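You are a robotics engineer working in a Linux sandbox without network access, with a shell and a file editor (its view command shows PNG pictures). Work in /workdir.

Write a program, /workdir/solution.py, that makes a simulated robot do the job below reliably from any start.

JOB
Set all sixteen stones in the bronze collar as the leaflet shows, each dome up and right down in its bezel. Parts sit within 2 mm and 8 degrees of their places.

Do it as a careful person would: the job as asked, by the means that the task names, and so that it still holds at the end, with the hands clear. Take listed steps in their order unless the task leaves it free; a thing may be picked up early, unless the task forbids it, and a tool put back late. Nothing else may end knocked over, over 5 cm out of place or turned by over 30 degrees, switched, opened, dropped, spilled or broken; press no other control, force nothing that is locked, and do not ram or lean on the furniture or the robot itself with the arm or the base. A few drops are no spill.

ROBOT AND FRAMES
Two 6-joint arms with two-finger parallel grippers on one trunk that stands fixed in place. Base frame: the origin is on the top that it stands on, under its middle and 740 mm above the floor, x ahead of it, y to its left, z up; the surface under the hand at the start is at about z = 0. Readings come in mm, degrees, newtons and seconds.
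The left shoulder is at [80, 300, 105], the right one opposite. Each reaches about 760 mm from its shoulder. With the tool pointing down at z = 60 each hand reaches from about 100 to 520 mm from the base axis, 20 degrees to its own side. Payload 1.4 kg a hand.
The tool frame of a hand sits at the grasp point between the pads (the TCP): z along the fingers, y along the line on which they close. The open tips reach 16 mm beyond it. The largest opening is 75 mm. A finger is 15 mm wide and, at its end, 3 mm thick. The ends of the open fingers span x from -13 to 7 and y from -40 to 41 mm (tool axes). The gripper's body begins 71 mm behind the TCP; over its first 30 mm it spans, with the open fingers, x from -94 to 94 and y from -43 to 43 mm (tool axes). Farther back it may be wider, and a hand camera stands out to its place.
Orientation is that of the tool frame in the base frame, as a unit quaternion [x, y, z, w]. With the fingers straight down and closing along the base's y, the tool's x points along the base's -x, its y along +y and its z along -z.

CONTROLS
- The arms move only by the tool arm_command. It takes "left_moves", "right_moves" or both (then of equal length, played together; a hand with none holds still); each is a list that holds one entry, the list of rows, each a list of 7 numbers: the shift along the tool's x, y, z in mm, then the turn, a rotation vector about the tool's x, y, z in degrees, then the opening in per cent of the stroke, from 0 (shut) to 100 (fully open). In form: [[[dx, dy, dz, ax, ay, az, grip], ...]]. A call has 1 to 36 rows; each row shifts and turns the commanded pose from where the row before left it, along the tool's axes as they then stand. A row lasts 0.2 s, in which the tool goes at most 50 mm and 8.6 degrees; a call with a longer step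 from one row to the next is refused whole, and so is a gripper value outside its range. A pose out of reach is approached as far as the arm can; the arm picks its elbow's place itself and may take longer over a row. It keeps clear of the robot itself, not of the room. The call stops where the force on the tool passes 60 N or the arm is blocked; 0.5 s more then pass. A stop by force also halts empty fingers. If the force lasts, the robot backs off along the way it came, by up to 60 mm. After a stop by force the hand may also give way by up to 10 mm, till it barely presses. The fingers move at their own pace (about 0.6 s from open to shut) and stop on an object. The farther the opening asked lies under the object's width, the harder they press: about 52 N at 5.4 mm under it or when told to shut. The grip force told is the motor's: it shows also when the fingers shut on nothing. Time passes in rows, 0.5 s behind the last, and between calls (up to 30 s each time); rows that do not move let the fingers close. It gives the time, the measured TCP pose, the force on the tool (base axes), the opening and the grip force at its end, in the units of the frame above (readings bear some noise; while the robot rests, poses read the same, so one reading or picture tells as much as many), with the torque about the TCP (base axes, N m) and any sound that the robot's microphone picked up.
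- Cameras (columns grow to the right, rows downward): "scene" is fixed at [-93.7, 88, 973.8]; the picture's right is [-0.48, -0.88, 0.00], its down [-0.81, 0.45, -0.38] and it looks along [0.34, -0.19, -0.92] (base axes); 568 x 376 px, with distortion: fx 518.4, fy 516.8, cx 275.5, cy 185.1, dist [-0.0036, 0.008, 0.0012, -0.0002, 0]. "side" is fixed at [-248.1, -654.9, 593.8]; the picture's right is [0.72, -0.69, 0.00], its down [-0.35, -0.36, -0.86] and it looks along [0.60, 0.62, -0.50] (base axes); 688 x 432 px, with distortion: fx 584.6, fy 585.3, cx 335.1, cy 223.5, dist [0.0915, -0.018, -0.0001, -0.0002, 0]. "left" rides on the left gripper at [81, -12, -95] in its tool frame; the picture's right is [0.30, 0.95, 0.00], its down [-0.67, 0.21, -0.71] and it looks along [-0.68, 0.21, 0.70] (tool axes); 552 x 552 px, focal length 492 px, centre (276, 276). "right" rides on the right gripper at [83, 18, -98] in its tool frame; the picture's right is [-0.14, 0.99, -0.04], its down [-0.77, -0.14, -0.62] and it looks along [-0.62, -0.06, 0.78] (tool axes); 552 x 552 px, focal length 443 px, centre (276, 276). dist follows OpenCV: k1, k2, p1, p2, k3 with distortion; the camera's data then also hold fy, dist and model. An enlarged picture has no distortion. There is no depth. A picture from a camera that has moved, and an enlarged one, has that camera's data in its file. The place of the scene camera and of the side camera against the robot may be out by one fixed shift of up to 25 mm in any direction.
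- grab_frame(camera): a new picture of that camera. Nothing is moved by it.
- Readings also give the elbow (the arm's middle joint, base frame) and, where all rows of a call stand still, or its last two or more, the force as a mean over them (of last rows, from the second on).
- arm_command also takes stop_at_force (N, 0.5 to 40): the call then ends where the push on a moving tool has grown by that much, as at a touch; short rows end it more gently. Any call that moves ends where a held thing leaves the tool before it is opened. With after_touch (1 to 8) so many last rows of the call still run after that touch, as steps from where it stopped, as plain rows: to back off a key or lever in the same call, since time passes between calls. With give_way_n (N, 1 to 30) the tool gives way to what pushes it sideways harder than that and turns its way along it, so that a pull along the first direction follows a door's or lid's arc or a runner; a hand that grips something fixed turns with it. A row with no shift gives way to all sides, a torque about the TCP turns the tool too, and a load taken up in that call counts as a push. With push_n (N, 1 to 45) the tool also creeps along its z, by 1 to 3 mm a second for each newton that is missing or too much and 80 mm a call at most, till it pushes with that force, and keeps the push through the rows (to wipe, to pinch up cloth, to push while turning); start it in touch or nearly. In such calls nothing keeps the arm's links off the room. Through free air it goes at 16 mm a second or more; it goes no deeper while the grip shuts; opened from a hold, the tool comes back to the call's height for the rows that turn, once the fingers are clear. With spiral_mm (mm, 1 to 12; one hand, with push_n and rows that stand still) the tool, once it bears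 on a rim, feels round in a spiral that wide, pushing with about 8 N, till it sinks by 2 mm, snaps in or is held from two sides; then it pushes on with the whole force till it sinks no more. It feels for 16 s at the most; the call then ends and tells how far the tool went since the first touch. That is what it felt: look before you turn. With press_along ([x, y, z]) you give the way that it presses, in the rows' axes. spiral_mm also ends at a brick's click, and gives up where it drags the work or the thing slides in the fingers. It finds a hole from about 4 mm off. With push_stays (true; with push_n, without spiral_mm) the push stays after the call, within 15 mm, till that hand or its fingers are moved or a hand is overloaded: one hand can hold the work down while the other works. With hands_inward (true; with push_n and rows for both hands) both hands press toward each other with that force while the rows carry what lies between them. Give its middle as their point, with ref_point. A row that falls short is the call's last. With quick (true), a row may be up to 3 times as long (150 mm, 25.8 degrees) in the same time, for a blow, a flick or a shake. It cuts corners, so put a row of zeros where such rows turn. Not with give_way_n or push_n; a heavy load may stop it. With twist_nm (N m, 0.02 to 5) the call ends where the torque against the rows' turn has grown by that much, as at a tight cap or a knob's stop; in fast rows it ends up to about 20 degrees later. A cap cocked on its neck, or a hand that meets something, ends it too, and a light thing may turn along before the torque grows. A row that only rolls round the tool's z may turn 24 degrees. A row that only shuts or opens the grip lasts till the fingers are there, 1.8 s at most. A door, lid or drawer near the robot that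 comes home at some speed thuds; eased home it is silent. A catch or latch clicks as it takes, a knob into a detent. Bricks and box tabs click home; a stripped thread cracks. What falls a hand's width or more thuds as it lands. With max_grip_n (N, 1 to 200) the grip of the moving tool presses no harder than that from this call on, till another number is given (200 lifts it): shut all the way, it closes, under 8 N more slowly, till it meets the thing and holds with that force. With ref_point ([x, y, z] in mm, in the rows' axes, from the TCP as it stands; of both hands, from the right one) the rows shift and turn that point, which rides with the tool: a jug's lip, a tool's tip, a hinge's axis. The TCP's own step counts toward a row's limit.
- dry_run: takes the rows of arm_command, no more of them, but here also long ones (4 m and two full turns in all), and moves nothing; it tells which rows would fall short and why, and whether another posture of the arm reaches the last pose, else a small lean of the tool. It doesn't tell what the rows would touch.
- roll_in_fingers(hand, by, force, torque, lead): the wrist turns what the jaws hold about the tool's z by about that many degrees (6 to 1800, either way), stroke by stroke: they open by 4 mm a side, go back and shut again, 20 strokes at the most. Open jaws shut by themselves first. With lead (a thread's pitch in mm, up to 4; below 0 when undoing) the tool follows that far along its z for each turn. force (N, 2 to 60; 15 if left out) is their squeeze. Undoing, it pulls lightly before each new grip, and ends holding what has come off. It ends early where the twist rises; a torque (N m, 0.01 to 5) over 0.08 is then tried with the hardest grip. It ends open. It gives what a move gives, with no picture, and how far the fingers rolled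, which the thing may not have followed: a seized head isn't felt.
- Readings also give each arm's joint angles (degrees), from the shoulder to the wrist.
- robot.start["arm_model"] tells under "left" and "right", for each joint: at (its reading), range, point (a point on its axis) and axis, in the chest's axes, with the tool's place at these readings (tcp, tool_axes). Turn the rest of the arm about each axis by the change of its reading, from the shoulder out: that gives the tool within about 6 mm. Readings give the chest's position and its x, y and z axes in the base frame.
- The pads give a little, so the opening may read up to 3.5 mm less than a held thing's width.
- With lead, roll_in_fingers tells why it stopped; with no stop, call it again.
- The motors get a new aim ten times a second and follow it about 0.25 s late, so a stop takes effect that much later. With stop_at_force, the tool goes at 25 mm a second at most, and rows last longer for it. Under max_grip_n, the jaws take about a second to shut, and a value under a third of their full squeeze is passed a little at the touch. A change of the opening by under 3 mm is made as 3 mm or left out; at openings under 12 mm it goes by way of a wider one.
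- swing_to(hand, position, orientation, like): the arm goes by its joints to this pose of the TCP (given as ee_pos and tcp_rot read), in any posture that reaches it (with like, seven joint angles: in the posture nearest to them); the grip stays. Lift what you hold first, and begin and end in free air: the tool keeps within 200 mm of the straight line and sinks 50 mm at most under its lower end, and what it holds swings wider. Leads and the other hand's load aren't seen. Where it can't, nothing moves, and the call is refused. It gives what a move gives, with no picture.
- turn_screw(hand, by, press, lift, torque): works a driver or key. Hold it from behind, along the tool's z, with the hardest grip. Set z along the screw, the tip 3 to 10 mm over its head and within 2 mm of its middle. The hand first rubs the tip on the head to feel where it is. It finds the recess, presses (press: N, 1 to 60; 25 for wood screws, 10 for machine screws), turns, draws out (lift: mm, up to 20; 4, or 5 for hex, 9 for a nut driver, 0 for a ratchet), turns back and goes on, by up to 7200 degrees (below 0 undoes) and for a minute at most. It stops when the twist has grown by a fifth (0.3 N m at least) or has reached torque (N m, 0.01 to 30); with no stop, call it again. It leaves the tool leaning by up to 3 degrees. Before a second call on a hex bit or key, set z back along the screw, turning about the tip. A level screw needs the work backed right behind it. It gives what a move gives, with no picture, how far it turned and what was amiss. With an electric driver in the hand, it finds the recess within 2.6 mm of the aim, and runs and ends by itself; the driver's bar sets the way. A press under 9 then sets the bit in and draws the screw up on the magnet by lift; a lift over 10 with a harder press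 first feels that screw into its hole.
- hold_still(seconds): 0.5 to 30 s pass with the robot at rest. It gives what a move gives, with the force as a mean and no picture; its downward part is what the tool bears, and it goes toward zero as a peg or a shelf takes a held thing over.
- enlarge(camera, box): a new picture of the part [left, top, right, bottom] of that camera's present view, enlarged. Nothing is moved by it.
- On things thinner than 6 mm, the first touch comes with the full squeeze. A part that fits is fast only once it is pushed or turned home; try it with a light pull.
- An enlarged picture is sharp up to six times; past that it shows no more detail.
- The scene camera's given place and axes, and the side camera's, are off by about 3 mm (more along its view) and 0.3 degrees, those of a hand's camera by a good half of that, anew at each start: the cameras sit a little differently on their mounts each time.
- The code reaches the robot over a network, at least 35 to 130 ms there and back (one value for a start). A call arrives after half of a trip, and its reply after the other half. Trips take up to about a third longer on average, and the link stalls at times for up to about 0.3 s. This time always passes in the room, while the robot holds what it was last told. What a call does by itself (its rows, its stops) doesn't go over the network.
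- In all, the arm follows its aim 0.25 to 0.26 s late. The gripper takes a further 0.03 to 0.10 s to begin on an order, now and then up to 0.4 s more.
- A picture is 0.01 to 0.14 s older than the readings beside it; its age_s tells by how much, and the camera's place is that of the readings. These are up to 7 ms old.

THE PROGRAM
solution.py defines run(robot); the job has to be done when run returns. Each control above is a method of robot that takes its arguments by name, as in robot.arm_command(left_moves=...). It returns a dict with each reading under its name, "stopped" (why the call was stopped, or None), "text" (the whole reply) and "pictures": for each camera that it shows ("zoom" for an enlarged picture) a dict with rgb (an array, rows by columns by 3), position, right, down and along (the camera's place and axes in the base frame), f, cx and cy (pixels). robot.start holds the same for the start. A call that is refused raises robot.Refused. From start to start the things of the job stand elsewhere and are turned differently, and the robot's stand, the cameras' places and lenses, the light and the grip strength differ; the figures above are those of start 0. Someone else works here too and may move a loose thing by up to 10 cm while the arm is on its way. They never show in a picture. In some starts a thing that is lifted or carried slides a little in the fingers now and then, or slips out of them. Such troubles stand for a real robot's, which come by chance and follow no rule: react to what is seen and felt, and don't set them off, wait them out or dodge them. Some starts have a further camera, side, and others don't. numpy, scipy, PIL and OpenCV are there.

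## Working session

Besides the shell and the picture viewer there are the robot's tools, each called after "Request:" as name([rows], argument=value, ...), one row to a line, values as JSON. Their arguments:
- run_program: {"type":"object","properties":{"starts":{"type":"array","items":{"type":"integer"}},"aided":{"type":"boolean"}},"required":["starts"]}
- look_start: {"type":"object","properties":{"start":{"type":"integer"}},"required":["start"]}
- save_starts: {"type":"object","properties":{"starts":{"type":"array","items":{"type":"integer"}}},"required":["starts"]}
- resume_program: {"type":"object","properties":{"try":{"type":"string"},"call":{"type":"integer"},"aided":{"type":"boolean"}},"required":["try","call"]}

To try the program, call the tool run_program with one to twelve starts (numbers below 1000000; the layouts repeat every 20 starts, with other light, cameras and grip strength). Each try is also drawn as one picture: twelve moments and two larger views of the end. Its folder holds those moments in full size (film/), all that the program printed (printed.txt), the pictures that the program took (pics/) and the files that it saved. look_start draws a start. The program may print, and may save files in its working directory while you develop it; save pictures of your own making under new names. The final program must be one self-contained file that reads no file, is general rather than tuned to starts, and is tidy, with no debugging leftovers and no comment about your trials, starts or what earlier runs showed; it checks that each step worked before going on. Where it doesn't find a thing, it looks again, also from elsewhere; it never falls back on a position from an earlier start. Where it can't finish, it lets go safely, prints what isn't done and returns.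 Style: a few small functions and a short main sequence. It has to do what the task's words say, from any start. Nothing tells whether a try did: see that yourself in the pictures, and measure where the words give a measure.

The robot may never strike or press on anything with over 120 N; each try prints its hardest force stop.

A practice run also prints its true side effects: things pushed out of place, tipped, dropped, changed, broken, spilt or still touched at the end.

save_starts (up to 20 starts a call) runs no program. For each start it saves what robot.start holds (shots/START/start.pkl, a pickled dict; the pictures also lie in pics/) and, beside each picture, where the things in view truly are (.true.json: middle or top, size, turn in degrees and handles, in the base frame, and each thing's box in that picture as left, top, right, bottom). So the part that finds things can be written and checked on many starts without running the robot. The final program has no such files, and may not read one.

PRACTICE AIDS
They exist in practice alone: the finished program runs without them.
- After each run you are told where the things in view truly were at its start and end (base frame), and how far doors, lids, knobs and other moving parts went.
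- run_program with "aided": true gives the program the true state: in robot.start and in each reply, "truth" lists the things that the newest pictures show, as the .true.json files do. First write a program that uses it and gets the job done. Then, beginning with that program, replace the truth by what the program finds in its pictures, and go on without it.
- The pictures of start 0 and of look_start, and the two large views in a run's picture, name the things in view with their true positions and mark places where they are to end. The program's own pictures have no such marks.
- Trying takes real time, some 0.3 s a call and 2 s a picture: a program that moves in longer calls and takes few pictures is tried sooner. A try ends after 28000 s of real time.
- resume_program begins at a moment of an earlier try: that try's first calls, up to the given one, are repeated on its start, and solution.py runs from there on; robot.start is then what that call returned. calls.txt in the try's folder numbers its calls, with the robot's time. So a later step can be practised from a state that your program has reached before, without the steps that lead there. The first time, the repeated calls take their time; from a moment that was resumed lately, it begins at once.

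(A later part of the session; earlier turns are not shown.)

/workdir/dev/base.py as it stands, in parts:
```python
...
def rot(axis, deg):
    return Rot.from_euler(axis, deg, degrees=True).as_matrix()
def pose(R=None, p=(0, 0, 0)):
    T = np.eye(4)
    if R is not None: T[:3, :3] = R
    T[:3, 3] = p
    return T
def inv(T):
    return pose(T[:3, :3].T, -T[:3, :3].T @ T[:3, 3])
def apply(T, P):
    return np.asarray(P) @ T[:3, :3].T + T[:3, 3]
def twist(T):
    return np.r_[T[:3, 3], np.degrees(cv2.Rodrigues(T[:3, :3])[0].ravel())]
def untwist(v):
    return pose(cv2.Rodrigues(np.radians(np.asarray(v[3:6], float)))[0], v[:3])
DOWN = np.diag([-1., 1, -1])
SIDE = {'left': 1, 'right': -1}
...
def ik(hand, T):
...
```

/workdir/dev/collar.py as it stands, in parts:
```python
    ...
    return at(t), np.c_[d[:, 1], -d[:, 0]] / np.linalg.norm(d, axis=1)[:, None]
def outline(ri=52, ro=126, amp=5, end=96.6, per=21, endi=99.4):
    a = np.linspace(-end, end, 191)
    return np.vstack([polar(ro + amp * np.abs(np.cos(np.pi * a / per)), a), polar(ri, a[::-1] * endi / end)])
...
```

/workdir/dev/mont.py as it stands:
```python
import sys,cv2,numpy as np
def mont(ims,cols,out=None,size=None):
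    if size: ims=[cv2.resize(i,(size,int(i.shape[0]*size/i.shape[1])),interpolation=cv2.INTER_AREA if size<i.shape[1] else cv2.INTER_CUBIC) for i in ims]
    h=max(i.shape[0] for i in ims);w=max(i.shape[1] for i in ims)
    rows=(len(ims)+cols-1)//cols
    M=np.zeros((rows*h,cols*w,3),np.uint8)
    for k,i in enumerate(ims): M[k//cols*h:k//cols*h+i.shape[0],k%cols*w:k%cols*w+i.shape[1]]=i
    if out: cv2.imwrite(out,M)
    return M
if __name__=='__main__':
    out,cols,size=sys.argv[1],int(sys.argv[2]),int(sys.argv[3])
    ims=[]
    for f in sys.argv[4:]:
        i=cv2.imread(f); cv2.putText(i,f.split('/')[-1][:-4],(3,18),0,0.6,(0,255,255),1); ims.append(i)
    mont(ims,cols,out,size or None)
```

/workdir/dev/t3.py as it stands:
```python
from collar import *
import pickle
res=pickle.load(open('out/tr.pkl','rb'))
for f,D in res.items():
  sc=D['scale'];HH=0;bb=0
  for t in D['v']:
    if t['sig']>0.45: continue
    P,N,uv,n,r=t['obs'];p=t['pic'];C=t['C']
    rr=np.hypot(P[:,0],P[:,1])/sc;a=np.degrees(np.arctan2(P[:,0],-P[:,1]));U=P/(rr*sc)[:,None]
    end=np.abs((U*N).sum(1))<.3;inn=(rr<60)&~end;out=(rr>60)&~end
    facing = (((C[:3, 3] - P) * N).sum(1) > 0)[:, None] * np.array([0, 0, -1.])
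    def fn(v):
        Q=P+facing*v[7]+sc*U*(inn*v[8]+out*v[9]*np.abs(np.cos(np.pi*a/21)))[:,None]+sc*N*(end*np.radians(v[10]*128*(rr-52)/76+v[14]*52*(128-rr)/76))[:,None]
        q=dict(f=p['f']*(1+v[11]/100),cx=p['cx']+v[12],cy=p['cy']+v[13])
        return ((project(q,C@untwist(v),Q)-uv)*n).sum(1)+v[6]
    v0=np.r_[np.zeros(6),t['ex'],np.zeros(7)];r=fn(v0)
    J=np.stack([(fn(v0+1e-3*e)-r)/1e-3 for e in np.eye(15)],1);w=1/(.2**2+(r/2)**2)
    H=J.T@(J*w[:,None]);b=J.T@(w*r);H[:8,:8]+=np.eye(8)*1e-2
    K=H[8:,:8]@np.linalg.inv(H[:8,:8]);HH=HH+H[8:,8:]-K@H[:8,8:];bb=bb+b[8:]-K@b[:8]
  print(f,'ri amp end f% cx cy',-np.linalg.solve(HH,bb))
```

```bash
cd /workdir && sed -i 's/ri=52,/ri=51.6,/; s/end=96.6/end=96.9/; s/endi=99.4/endi=99.8/' dev/collar.py && python3 dev/t1.py | grep -o '\] \[.*'; python3 dev/t3.py; cat > dev/t5.py <<'EOF'
from collar import *
import pickle,sys
from scipy.optimize import least_squares
res=pickle.load(open('out/tr.pkl','rb'))
def R3(ax,d):
    v=np.zeros(3);v[ax]=np.radians(d);return cv2.Rodrigues(v)[0]
def frames(hand,q,geo=None):
    s=-SIDE[hand];T=np.eye(4);F=[]
    for i,(ax,a,p) in enumerate([(2,s*q[0],(60,300*SIDE[hand],105)),(1,q[1],(20,0,0)),(1,q[2]-90,(0,0,264)),(1,q[3]-90,(245,0,60)),(0,-s*(q[4]-90),(0,0,-74)),(2,-s*q[5],(0,0,0))]):
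        T=T@pose(p=p)
        if geo is not None: T=T@untwist(geo[i])
        T=T@pose(R3(ax,a));F.append(T)
    return F+[T@pose(DOWN,(-44,0,-166.3))]
def grav(hand,q):
    F=frames(hand,q);s=-SIDE[hand]
    ms=[(1,1.47,(0,0,132)),(2,0.98,(122,0,54)),(3,0.47,(54,0,-60)),(4,0.40,(0,0,0)),(5,0.7,(0,0,-75))]
    tau=[]
    for j,(ax,sg) in enumerate([(2,s),(1,1),(1,1),(1,1),(0,-s),(2,-s)]):
        tau.append(sum(sg*F[j][:3,ax]@np.cross(apply(F[k],p)-F[j][:3,3],[0,0,-9.81e-3*m]) for k,m,p in ms if k>=j))
    return np.array(tau)
SP=dict(off=[3]*6,he=[2,2,2,.2,.2,.2],comp=[.01,.3,.3,1,1,1],gain=[1]*6,base=[3,3,3,1,1,1],back=[.5]*6,geo=[1,1,1,.5,.5,.5]*5,gs=[.5]*6,sin=[1]*12)
def fit(D,use):
    V=D['v'];b=D['b'];sc=D['scale']
    for t in V:
        t['q']=ik(t['hand'],t['read']@inv(t['X']));t['tau']=grav(t['hand'],t['q'])
        t['Rw']=None
    for i,t in enumerate(V): t['dir']=np.sign(t['q']-V[i-1]['q'])
    sig=np.concatenate([SP[k] for k in use]);n=len(sig)
    def unpack(x):
        o={k:np.zeros(len(v)) for k,v in SP.items()};i=0
        for k in use: o[k]=x[i:i+len(SP[k])];i+=len(SP[k])
        return o
    def errs(x):
        B=pose(rot('z',b['yaw']+x[3]),np.array(b['centre'][:2]+[b['foot_top_z'][1]-4])+x[:3])@pose(p=(0,52*sc,0));E=[]
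        O={'left':unpack(x[5:5+n]),'right':unpack(x[5+n:])}
        for t in V:
            o=O[t['hand']];q=t['q'];dq=np.radians(q-[30,20,90,70,90,0])
            q=q+o['off']+o['comp']*t['tau']+o['gain']*dq+o['back']*t['dir']+o['gs']*np.tanh(t['tau']/0.03)+o['sin'][:6]*(np.cos(dq)-1)+o['sin'][6:]*(np.sin(dq)-dq)
            C=frames(t['hand'],q,np.r_[o['base'],o['geo']].reshape(6,6))[-1]@t['X']@untwist(o['he'])
            Cm=t['C'].copy();Cm[:3,3]*=1+x[4]/100
            A=pose(p=(0,-50,220))
            E.append(twist(inv(C@A)@B@Cm@A))
        return np.array(E)
    s=least_squares(lambda x:np.r_[(errs(x)/[.4,.4,.6,.15,.15,.15]).ravel(),x[5:]/np.r_[sig,sig]],np.zeros(5+2*n),loss='soft_l1',f_scale=2,max_nfev=8)
    E=errs(s.x)
    print(use,'rms',1.48*np.median(np.abs(E),0),'blk',s.x[:5])
    return s,unpack(s.x[5:5+n]),unpack(s.x[5+n:]),E
if __name__=='__main__':
  for f,D in list(res.items())[:3]:
    print(f)
    for use in (['off','he'],['off','he','comp'],['off','he','comp','back','gs'],['off','he','comp','gain'],['off','he','comp','base','geo'],['off','he','comp','gain','base','back','gs','sin']):
        s,a,b,E=fit(D,use)
    for k in use: print('  ',k,a[k],b[k])
EOF
time python3 dev/t5.py
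```

```text
] [0.26 0.19]
] [0.43 0.31]
] [0.24 0.22]
] [0.22 0.18]
runs/005_start0/log.pkl ri amp end f% cx cy [-0.07  0.01  0.05  0.07 -0.13  0.01  0.11]
runs/005_start13/log.pkl ri amp end f% cx cy [ 0.14  0.   -0.05 -0.27  0.31 -0.42 -0.13]
runs/005_start20/log.pkl ri amp end f% cx cy [-0.05  0.01  0.06 -0.09 -0.22 -0.58  0.1 ]
runs/005_start3/log.pkl ri amp end f% cx cy [-0.02  0.01  0.04  0.04 -0.16 -0.07  0.05]
runs/005_start0/log.pkl
['off', 'he'] rms [0.6  0.99 0.55 0.14 0.17 0.12] blk [-4.97 -3.44  0.74 -0.95 -0.08]
['off', 'he', 'comp'] rms [0.98 1.02 0.63 0.24 0.2  0.15] blk [-1.9  -1.57 -0.91 -0.5   0.24]
['off', 'he', 'comp', 'back', 'gs'] rms [1.01 0.85 0.81 0.32 0.32 0.19] blk [-0.54  0.09 -0.44 -1.4  -0.21]
['off', 'he', 'comp', 'gain'] rms [1.98 1.57 0.74 0.36 0.37 0.14] blk [-0.53  0.09 -0.6  -1.37 -0.24]
['off', 'he', 'comp', 'base', 'geo'] rms [0.77 0.82 0.54 0.17 0.15 0.13] blk [-0.77 -0.29 -0.28 -0.55  0.2 ]
['off', 'he', 'comp', 'gain', 'base', 'back', 'gs', 'sin'] rms [0.86 1.17 1.05 0.52 0.66 0.26] blk [-0.26  0.14 -0.28 -1.13 -0.37]
   off [-0.25 -0.01 -0.02  0.57  1.33 -0.17] [-0.47  0.04  0.03  0.66  0.67 -1.13]
   he [-0.06  0.17 -0.07 -0.15  0.01  0.37] [-0.12  0.17 -0.01  0.21  0.21 -0.86]
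   comp [ 0.    0.03 -0.02  0.4  -0.01  0.  ] [ 0.    0.1   0.09  0.4  -0.03  0.  ]
   gain [ 0.13  0.01  0.06 -0.05  0.01 -0.05] [-0.25 -0.03 -0.05  0.09  0.06 -0.21]
   base [ 0.04  0.04  0.14  0.34 -0.81  0.25] [ 0.22 -0.17  0.14 -0.05 -0.07 -0.47]
   back [-0.1  -0.03  0.09  0.04 -0.01  0.02] [-0.16 -0.09  0.07  0.09  0.02 -0.23]
   gs [ 0.   -0.01 -0.02  0.56 -0.02 -0.  ] [ 0.    0.04  0.03  0.65 -0.15 -0.  ]
   sin [-0.08 -0.01 -0.    0.   -0.06  0.13 -0.02  0.    0.    0.   -0.    0.03] [ 0.06 -0.01  0.01 -0.01 -0.01  0.33  0.01  0.    0.   -0.   -0.    0.06]
runs/005_start13/log.pkl
['off', 'he'] rms [0.66 0.91 0.56 0.12 0.16 0.12] blk [-2.15  0.36 -1.19 -0.59 -0.52]
['off', 'he', 'comp'] rms [2.19 3.24 1.46 2.01 2.17 3.37] blk [-0.26  0.06 -0.11 -0.21 -0.19]
['off', 'he', 'comp', 'back', 'gs'] rms [1.39 1.27 0.66 1.01 0.6  0.48] blk [-0.51  0.11 -0.27 -0.22 -0.4 ]
['off', 'he', 'comp', 'gain'] rms [1.94 3.09 1.2  1.95 2.02 3.12] blk [-0.27  0.05 -0.13 -0.21 -0.21]
['off', 'he', 'comp', 'base', 'geo'] rms [0.98 1.1  1.08 0.36 0.32 0.32] blk [-0.51  0.13 -0.3  -0.65 -0.24]
['off', 'he', 'comp', 'gain', 'base', 'back', 'gs', 'sin'] rms [1.4  1.43 0.76 0.53 0.53 0.33] blk [-0.45  0.07 -0.27 -0.16 -0.44]
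   off [ 0.08  0.18 -0.07  0.39  2.3  -1.57] [-0.35 -0.02  0.03  0.7   0.27 -1.34]
   he [ 0.22  0.09 -0.05  0.13 -0.24  1.23] [-0.23  0.18 -0.02 -0.07  0.1  -0.92]
   comp [ 0.    0.07 -0.15  0.29 -0.07 -0.  ] [-0.    0.05  0.08  0.4   0.    0.  ]
   gain [ 0.21 -0.18  0.18 -0.08  0.14  0.21] [-0.23  0.02 -0.04  0.07  0.   -0.29]
   base [ 0.21  0.07  0.11  0.66 -0.95 -0.08] [ 0.24 -0.13  0.16  0.11  0.04 -0.35]
   back [-0.14 -0.14  0.1  -0.05 -0.03  0.09] [-0.12 -0.11 -0.06  0.01 -0.1  -0.06]
   gs [-0.    0.17 -0.07  0.38 -0.34  0.  ] [ 0.   -0.01  0.03  0.69  0.04  0.  ]
   sin [-0.08 -0.05 -0.03 -0.01 -0.08  0.66 -0.02  0.01 -0.01  0.   -0.    0.03] [ 0.07  0.01  0.01 -0.   -0.    0.45  0.02 -0.   -0.   -0.    0.    0.08]
runs/005_start20/log.pkl
['off', 'he'] rms [0.79 1.31 0.64 0.14 0.15 0.13] blk [-2.49 -1.41 -1.37 -0.86  0.24]
['off', 'he', 'comp'] rms [1.12 1.03 1.07 0.54 0.34 0.14] blk [-1.27 -0.18 -1.18 -1.54  0.67]
['off', 'he', 'comp', 'back', 'gs'] rms [1.25 1.48 0.96 0.39 0.26 0.17] blk [-0.73  0.17 -0.54 -1.49  0.29]
['off', 'he', 'comp', 'gain'] rms [1.29 0.99 0.75 0.58 0.46 0.14] blk [-1.13  0.05 -1.11 -1.61  0.44]
['off', 'he', 'comp', 'base', 'geo'] rms [1.31 1.82 1.34 0.34 0.18 0.22] blk [-0.32  0.03 -0.28 -0.81  0.35]
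['off', 'he', 'comp', 'gain', 'base', 'back', 'gs', 'sin'] rms [1.03 0.76 0.86 0.38 0.33 0.24] blk [-0.7   0.09 -0.56 -1.18  0.27]
   off [-0.07  0.17 -0.09  0.84  1.81 -0.29] [-0.49  0.51 -0.05  1.34  0.16 -1.69]
   he [-0.    0.42  0.01 -0.22 -0.2  -0.  ] [-0.44  0.6   0.24  0.12  0.21 -0.4 ]
   comp [ 0.    0.06 -0.12  0.76  0.03  0.  ] [-0.   -0.03 -0.17  0.66 -0.01  0.  ]
   gain [ 0.26 -0.21  0.34 -0.18 -0.05  0.04] [-0.38 -0.56  0.15  0.22  0.01  0.07]
   base [ 0.19  0.05  0.24  0.4  -0.61  0.07] [ 0.51 -0.13  0.32 -0.2   0.45 -0.48]
   back [-0.1  -0.04  0.01  0.09  0.02 -0.02] [-0.01 -0.14  0.   -0.03 -0.05 -0.02]
   gs [ 0.    0.17 -0.09  0.81  0.12  0.  ] [ 0.    0.5  -0.05  1.3   0.08  0.  ]
   sin [-0.09 -0.03  0.02 -0.03 -0.07  0.07 -0.02  0.   -0.01  0.   -0.   -0.  ] [ 0.11 -0.21 -0.02  0.01 -0.01  0.33  0.03  0.05  0.   -0.   -0.   -0.12]
real	1m6.357s
user	1m15.941s
sys	0m0.024s
```

```bash
cd /workdir && python3 - <<'EOF'
s=open('dev/t5.py').read()
a=s.index("    s=least_squares");b=s.index("    E=errs(s.x)")
s=s[:a]+"""    fn=lambda x:np.r_[(errs(x)/[.4,.4,.4,.1,.1,.1]).ravel(),x[5:]/np.r_[sig,sig]]
    x=np.zeros(5+2*n)
    for it in range(4):
        r=fn(x)
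        if it<2: J=np.stack([(fn(x+1e-3*e)-r)/1e-3 for e in np.eye(len(x))],1)
        w=np.ones(len(r)) if it<2 else 1/np.sqrt(1+(r/2)**2)
        w[-2*n:]=1
        x=x-np.linalg.solve(J.T@(J*w[:,None]),J.T@(w*r))
    class s: pass
    s.x=x
"""+s[b:]
s=s.replace("[:3]:\n    print(f)","[:4]:\n    print(f)").replace("['off','he','comp','back','gs'],","['off','he','back'],['off','he','comp','back','gs'],")
open('dev/t5.py','w').write(s)
EOF
time python3 dev/t5.py
```

```text
runs/005_start0/log.pkl
['off', 'he'] rms [0.74 1.05 0.44 0.12 0.16 0.12] blk [-5.03 -3.12  3.48 -0.95  0.1 ]
['off', 'he', 'comp'] rms [0.75 0.97 0.4  0.12 0.14 0.11] blk [-4.74 -4.08  1.93 -1.05  0.11]
['off', 'he', 'back'] rms [0.49 0.74 0.47 0.12 0.13 0.07] blk [-4.76 -3.77  3.74 -1.06  0.04]
['off', 'he', 'comp', 'back', 'gs'] rms [0.47 0.78 0.44 0.12 0.13 0.06] blk [-4.93 -4.5   1.79 -1.12  0.07]
['off', 'he', 'comp', 'gain'] rms [0.71 0.9  0.42 0.12 0.16 0.12] blk [-4.66 -4.57  1.18 -1.09  0.2 ]
['off', 'he', 'comp', 'base', 'geo'] rms [0.26 0.41 0.3  0.06 0.1  0.09] blk [-10.52  -2.26   2.02  -0.8   -0.82]
['off', 'he', 'comp', 'gain', 'base', 'back', 'gs', 'sin'] rms [0.22 0.21 0.21 0.05 0.05 0.04] blk [-10.45  -2.65   1.49  -0.82  -0.97]
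   off [ 1.02  0.47 -0.42  1.01  1.78  1.43] [-0.61 -0.07  0.29  3.09  0.09 -2.19]
   he [-0.87  2.93 -0.11 -0.15 -0.02 -0.02] [ 0.1  -0.13  1.62 -0.09  0.08  0.04]
   comp [0.   0.05 0.14 0.63 0.07 0.  ] [0.   0.07 0.01 0.43 0.41 0.  ]
   gain [ 0.24 -0.02 -0.13  0.07 -0.18  0.03] [-0.1  -0.17 -0.11  0.13 -0.29 -0.04]
   base [-0.16 -0.61  1.13 -0.07 -1.18 -0.11] [ 0.16  0.61 -1.13 -0.09 -0.66 -0.07]
   back [-0.13 -0.    0.    0.   -0.02 -0.03] [-0.11 -0.02  0.01 -0.01 -0.   -0.  ]
   gs [ 0.    0.01 -0.01  0.03  0.09  0.  ] [ 0.   -0.    0.01  0.09  0.03  0.  ]
   sin [ 0.22 -0.21 -0.13  1.04  0.12  0.01  0.19  0.02  0.13 -0.   -0.02 -0.01] [-0.25 -0.44  0.25  0.18 -0.28  0.01  0.19  0.21  0.17  0.01 -0.15 -0.03]
runs/005_start13/log.pkl
['off', 'he'] rms [0.51 0.74 0.67 0.14 0.17 0.16] blk [-5.39  0.44 -0.88 -0.58 -0.06]
['off', 'he', 'comp'] rms [0.53 0.65 0.61 0.14 0.16 0.16] blk [-4.73 -0.07 -0.09 -0.62 -0.05]
['off', 'he', 'back'] rms [0.55 0.72 0.66 0.15 0.1  0.1 ] blk [-5.38  0.28 -0.16 -0.66 -0.3 ]
['off', 'he', 'comp', 'back', 'gs'] rms [0.49 0.61 0.58 0.12 0.11 0.09] blk [-4.93 -0.15  0.31 -0.72 -0.33]
['off', 'he', 'comp', 'gain'] rms [0.56 0.54 0.33 0.09 0.14 0.12] blk [-4.11 -0.21  0.9  -0.67  0.06]
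['off', 'he', 'comp', 'base', 'geo'] rms [0.41 0.34 0.3  0.05 0.08 0.1 ] blk [-9.17  0.51  1.85 -0.71 -0.86]
['off', 'he', 'comp', 'gain', 'base', 'back', 'gs', 'sin'] rms [0.23 0.22 0.29 0.04 0.05 0.05] blk [-9.77  1.05  2.63 -0.7  -1.58]
   off [ 1.65  0.61  0.44  0.5   3.57 -1.77] [-0.46  0.62  0.09  2.69 -0.8  -1.83]
   he [ 0.05  1.25  0.38 -0.18  0.06  0.05] [-0.62  1.41 -0.37 -0.29  0.    0.02]
   comp [ 0.   -0.    0.09  0.43  0.14  0.  ] [0.   0.02 0.03 0.27 0.36 0.  ]
   gain [ 0.11  0.18 -0.33 -0.17 -0.3  -0.  ] [-0.1   0.05 -0.21 -0.11 -0.27 -0.01]
   base [-0.2  -2.66  2.03 -0.35 -1.1  -0.18] [ 0.2   2.66 -2.03  0.21 -1.04 -0.05]
   back [-0.11  0.   -0.   -0.   -0.01 -0.01] [-0.12 -0.04 -0.03 -0.02 -0.04 -0.01]
   gs [0.   0.02 0.01 0.02 0.07 0.  ] [0.   0.02 0.   0.07 0.04 0.  ]
   sin [ 0.22 -0.08  0.26  0.05 -0.23  0.04  0.05  0.04 -0.01 -0.02 -0.03  0.01] [ 0.09 -0.01 -0.25  0.53 -0.3   0.08  0.09 -0.19  0.21 -0.   -0.07 -0.13]
runs/005_start20/log.pkl
['off', 'he'] rms [0.67 0.85 0.51 0.14 0.15 0.16] blk [-5.52 -3.79  1.58 -1.11 -0.27]
['off', 'he', 'comp'] rms [0.64 0.9  0.34 0.17 0.16 0.15] blk [-4.96 -3.53  1.35 -1.07 -0.14]
['off', 'he', 'back'] rms [0.58 0.67 0.38 0.15 0.08 0.07] blk [-5.49 -3.24  3.52 -1.05 -0.41]
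['off', 'he', 'comp', 'back', 'gs'] rms [0.5  0.79 0.33 0.14 0.1  0.08] blk [-5.07 -3.54  2.95 -1.09 -0.27]
['off', 'he', 'comp', 'gain'] rms [0.69 0.85 0.42 0.14 0.15 0.1 ] blk [-4.61 -3.78  0.79 -1.12 -0.08]
['off', 'he', 'comp', 'base', 'geo'] rms [0.37 0.31 0.29 0.04 0.07 0.09] blk [-10.68  -2.48   2.15  -0.85  -0.97]
['off', 'he', 'comp', 'gain', 'base', 'back', 'gs', 'sin'] rms [0.17 0.2  0.16 0.05 0.04 0.04] blk [-10.16  -2.17   2.13  -0.82  -0.83]
   off [1.   0.59 0.34 1.32 1.84 1.1 ] [-0.63  0.36 -0.3   3.37 -0.07 -1.96]
   he [-0.42  2.65  0.09 -0.12 -0.08 -0.06] [-0.5   0.86  2.67  0.13  0.01  0.03]
   comp [ 0.    0.03 -0.02  0.41  0.25  0.  ] [ 0.    0.04 -0.    0.59  0.44  0.  ]
   gain [ 0.21  0.21  0.21  0.16 -0.26  0.02] [ 0.08  0.03  0.2   0.28 -0.11  0.01]
   base [-0.16 -0.34  1.19  0.08 -1.11 -0.11] [ 0.16  0.34 -1.19 -0.1  -0.72 -0.07]
   back [-0.12 -0.01 -0.02 -0.01 -0.05 -0.04] [-0.14 -0.03 -0.01 -0.03 -0.   -0.02]
   gs [0.   0.02 0.01 0.04 0.01 0.  ] [ 0.    0.01 -0.01  0.09  0.07  0.  ]
   sin [ 0.11 -0.4  -0.25 -0.1  -0.15 -0.    0.3   0.06  0.02  0.01 -0.04 -0.05] [ 0.08  0.03  0.17  0.57 -0.13 -0.    0.13 -0.06  0.17 -0.03  0.02  0.02]
runs/005_start3/log.pkl
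['off', 'he'] rms [0.65 0.86 0.44 0.15 0.16 0.15] blk [-2.73 -9.42 -3.35 -2.   -0.06]
['off', 'he', 'comp'] rms [0.54 0.89 0.4  0.13 0.13 0.12] blk [-1.29 -9.55 -2.32 -1.99  0.03]
['off', 'he', 'back'] rms [0.55 0.65 0.48 0.12 0.09 0.09] blk [-2.24 -9.72 -1.97 -2.05 -0.07]
['off', 'he', 'comp', 'back', 'gs'] rms [0.54 0.64 0.4  0.13 0.11 0.08] blk [ -1.46 -10.19  -1.73  -2.08   0.02]
['off', 'he', 'comp', 'gain'] rms [0.57 0.64 0.37 0.1  0.14 0.11] blk [ -0.04 -10.14  -3.13  -2.1    0.7 ]
['off', 'he', 'comp', 'base', 'geo'] rms [0.31 0.38 0.29 0.05 0.05 0.08] blk [-7.27 -9.46  0.36 -2.04 -0.92]
['off', 'he', 'comp', 'gain', 'base', 'back', 'gs', 'sin'] rms [0.23 0.25 0.23 0.04 0.06 0.05] blk [-6.43 -8.79 -0.67 -1.97 -0.67]
   off [ 2.08  0.43  0.05 -1.11  1.96 -1.31] [-1.33 -0.1   0.49  2.68  1.83 -1.59]
   he [-1.08  0.39 -0.28 -0.01 -0.05 -0.  ] [0.24 0.65 0.24 0.13 0.02 0.01]
   comp [ 0.    0.02 -0.    0.42  0.22  0.  ] [0.   0.08 0.06 0.58 0.45 0.  ]
   gain [ 0.15  0.3   0.26  0.2  -0.    0.01] [-0.01 -0.17  0.24  0.54 -0.06 -0.  ]
   base [-0.33 -1.97  1.    0.15 -0.78 -0.23] [ 0.33  1.97 -1.    0.09 -0.9  -0.15]
   back [-0.08 -0.03 -0.02 -0.01 -0.02 -0.04] [-0.12 -0.04 -0.02 -0.   -0.03 -0.02]
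   gs [ 0.    0.01  0.   -0.03  0.05  0.  ] [ 0.   -0.    0.01  0.07  0.05  0.  ]
   sin [-0.24 -0.15  0.09  0.06 -0.1   0.03  0.09  0.04 -0.04  0.02 -0.07 -0.04] [ 0.07 -0.04  0.16  0.29 -0.01  0.04  0.21  0.02 -0.03  0.02 -0.08  0.02]
real	0m27.805s
user	0m30.534s
sys	0m0.064s
```

```bash
cd /workdir && python3 - <<'EOF'
import json,numpy as np
allp=[]
for s in range(20):
    t=json.load(open(f'shots/{s}/pics/000_scene.true.json'))['things']
    z0=t[0]['foot_top_z'][0]
    print(s,' '.join(x['name'][:3]+x['name'].split()[-1][0] for x in t[1:]), sorted({x['foot_top_z'][0]-z0 for x in t[1:]}), t[0]['size'], [x['size'] for x in t if 'large' in x['name']])
    allp+=[x['centre'][:2]+[s] for x in t[1:]]
P=np.array(allp);P[:,1]=abs(P[:,1]);r=np.hypot(P[:,0]-60,P[:,1]-300)
print(P.min(0),P.max(0));print(np.c_[P,r.round()][np.argsort(r)[:8]].tolist());print(np.c_[P,r.round()][np.argsort(r)[-8:]].tolist())
EOF
```

```text
0 caro ameo mald turd lard turd mald ameo caro malc laps ambs howh ambs laps [0.0, 9.0] [310.0, 203.0, 38.0] [[24.0, 34.0, 16.0]]
1 caro ameo mald turd lard turd mald ameo caro malc laps ambs howh ambs laps [-8.0, -3.0, -2.0, 8.0] [280.0, 183.0, 35.0] [[22.0, 30.0, 14.0]]
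2 caro ameo mald turd lard turd mald ameo caro malc laps ambs howh ambs laps [0.0, 9.0] [290.0, 190.0, 36.0] [[23.0, 32.0, 15.0]]
3 caro ameo mald turd lard turd mald ameo caro malc laps ambs howh ambs laps [-1.0, 0.0, 8.0] [307.0, 201.0, 38.0] [[24.0, 33.0, 16.0]]
4 ameo caro mald turd lard turd mald caro ameo malc laps ambs howh ambs laps [0.0, 10.0] [270.0, 177.0, 33.0] [[21.0, 29.0, 14.0]]
5 caro ameo mald turd lard turd mald ameo caro malc laps ambs howh ambs laps [0.0, 9.0] [278.0, 182.0, 34.0] [[22.0, 30.0, 14.0]]
6 caro ameo mald turd lard turd mald ameo caro malc laps ambs howh ambs laps [0.0, 8.0] [308.0, 202.0, 38.0] [[24.0, 33.0, 16.0]]
7 caro ameo mald turd lard turd mald ameo caro malc laps ambs howh ambs laps [0.0, 9.0] [269.0, 176.0, 33.0] [[21.0, 29.0, 14.0]]
8 ameo caro mald turd lard turd mald caro ameo malc laps ambs howh ambs laps [0.0, 10.0] [311.0, 204.0, 39.0] [[24.0, 34.0, 16.0]]
9 caro ameo mald turd lard turd mald ameo caro malc laps ambs howh ambs laps [-2.0, -1.0, 0.0, 9.0] [269.0, 176.0, 33.0] [[21.0, 29.0, 14.0]]
10 ameo caro mald turd lard turd mald caro ameo malc laps ambs howh ambs laps [-7.0, 0.0, 10.0] [287.0, 188.0, 36.0] [[23.0, 31.0, 15.0]]
11 ameo caro mald turd lard turd mald caro ameo malc laps ambs howh ambs laps [-4.0, -2.0, 0.0, 9.0] [294.0, 192.0, 36.0] [[23.0, 32.0, 15.0]]
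12 caro ameo mald turd lard turd mald ameo caro malc laps ambs howh ambs laps [-1.0, 0.0, 9.0] [312.0, 205.0, 39.0] [[25.0, 34.0, 16.0]]
13 ameo caro mald turd lard turd mald caro ameo malc laps ambs howh ambs laps [0.0, 9.0] [271.0, 178.0, 34.0] [[21.0, 29.0, 14.0]]
14 caro ameo mald turd lard turd mald ameo caro malc laps ambs howh ambs laps [9.0] [272.0, 178.0, 34.0] [[21.0, 30.0, 14.0]]
15 ameo caro mald turd lard turd mald caro ameo malc laps ambs howh ambs laps [-1.0, 0.0, 10.0] [308.0, 202.0, 38.0] [[24.0, 33.0, 16.0]]
16 ameo caro mald turd lard turd mald caro ameo malc laps ambs howh ambs laps [-2.0, -1.0, 0.0, 8.0] [279.0, 183.0, 35.0] [[22.0, 30.0, 14.0]]
17 ameo caro mald turd lard turd mald caro ameo malc laps ambs howh ambs laps [-4.0, 0.0, 8.0] [307.0, 201.0, 38.0] [[24.0, 33.0, 16.0]]
18 ameo caro mald turd lard turd mald caro ameo laps ambs howh ambs laps malc [-6.0, 0.0, 9.0] [273.0, 179.0, 34.0] [[21.0, 30.0, 14.0]]
19 caro ameo mald turd lard turd mald ameo caro malc laps ambs howh ambs laps [0.0, 8.0] [292.0, 191.0, 36.0] [[23.0, 32.0, 15.0]]
[132.  61.   0.] [489. 445.  19.]
[[156.0, 278.0, 0.0, 98.0], [163.0, 297.0, 16.0, 103.0], [149.0, 236.0, 0.0, 110.0], [169.0, 266.0, 11.0, 114.0], [132.0, 208.0, 11.0, 117.0], [178.0, 342.0, 16.0, 125.0], [177.0, 346.0, 9.0, 126.0], [174.0, 226.0, 16.0, 136.0]]
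[[458.0, 392.0, 7.0, 408.0], [442.0, 143.0, 14.0, 413.0], [459.0, 192.0, 14.0, 413.0], [461.0, 173.0, 12.0, 421.0], [470.0, 398.0, 18.0, 422.0], [450.0, 134.0, 4.0, 424.0], [481.0, 227.0, 4.0, 427.0], [489.0, 223.0, 13.0, 436.0]]
```

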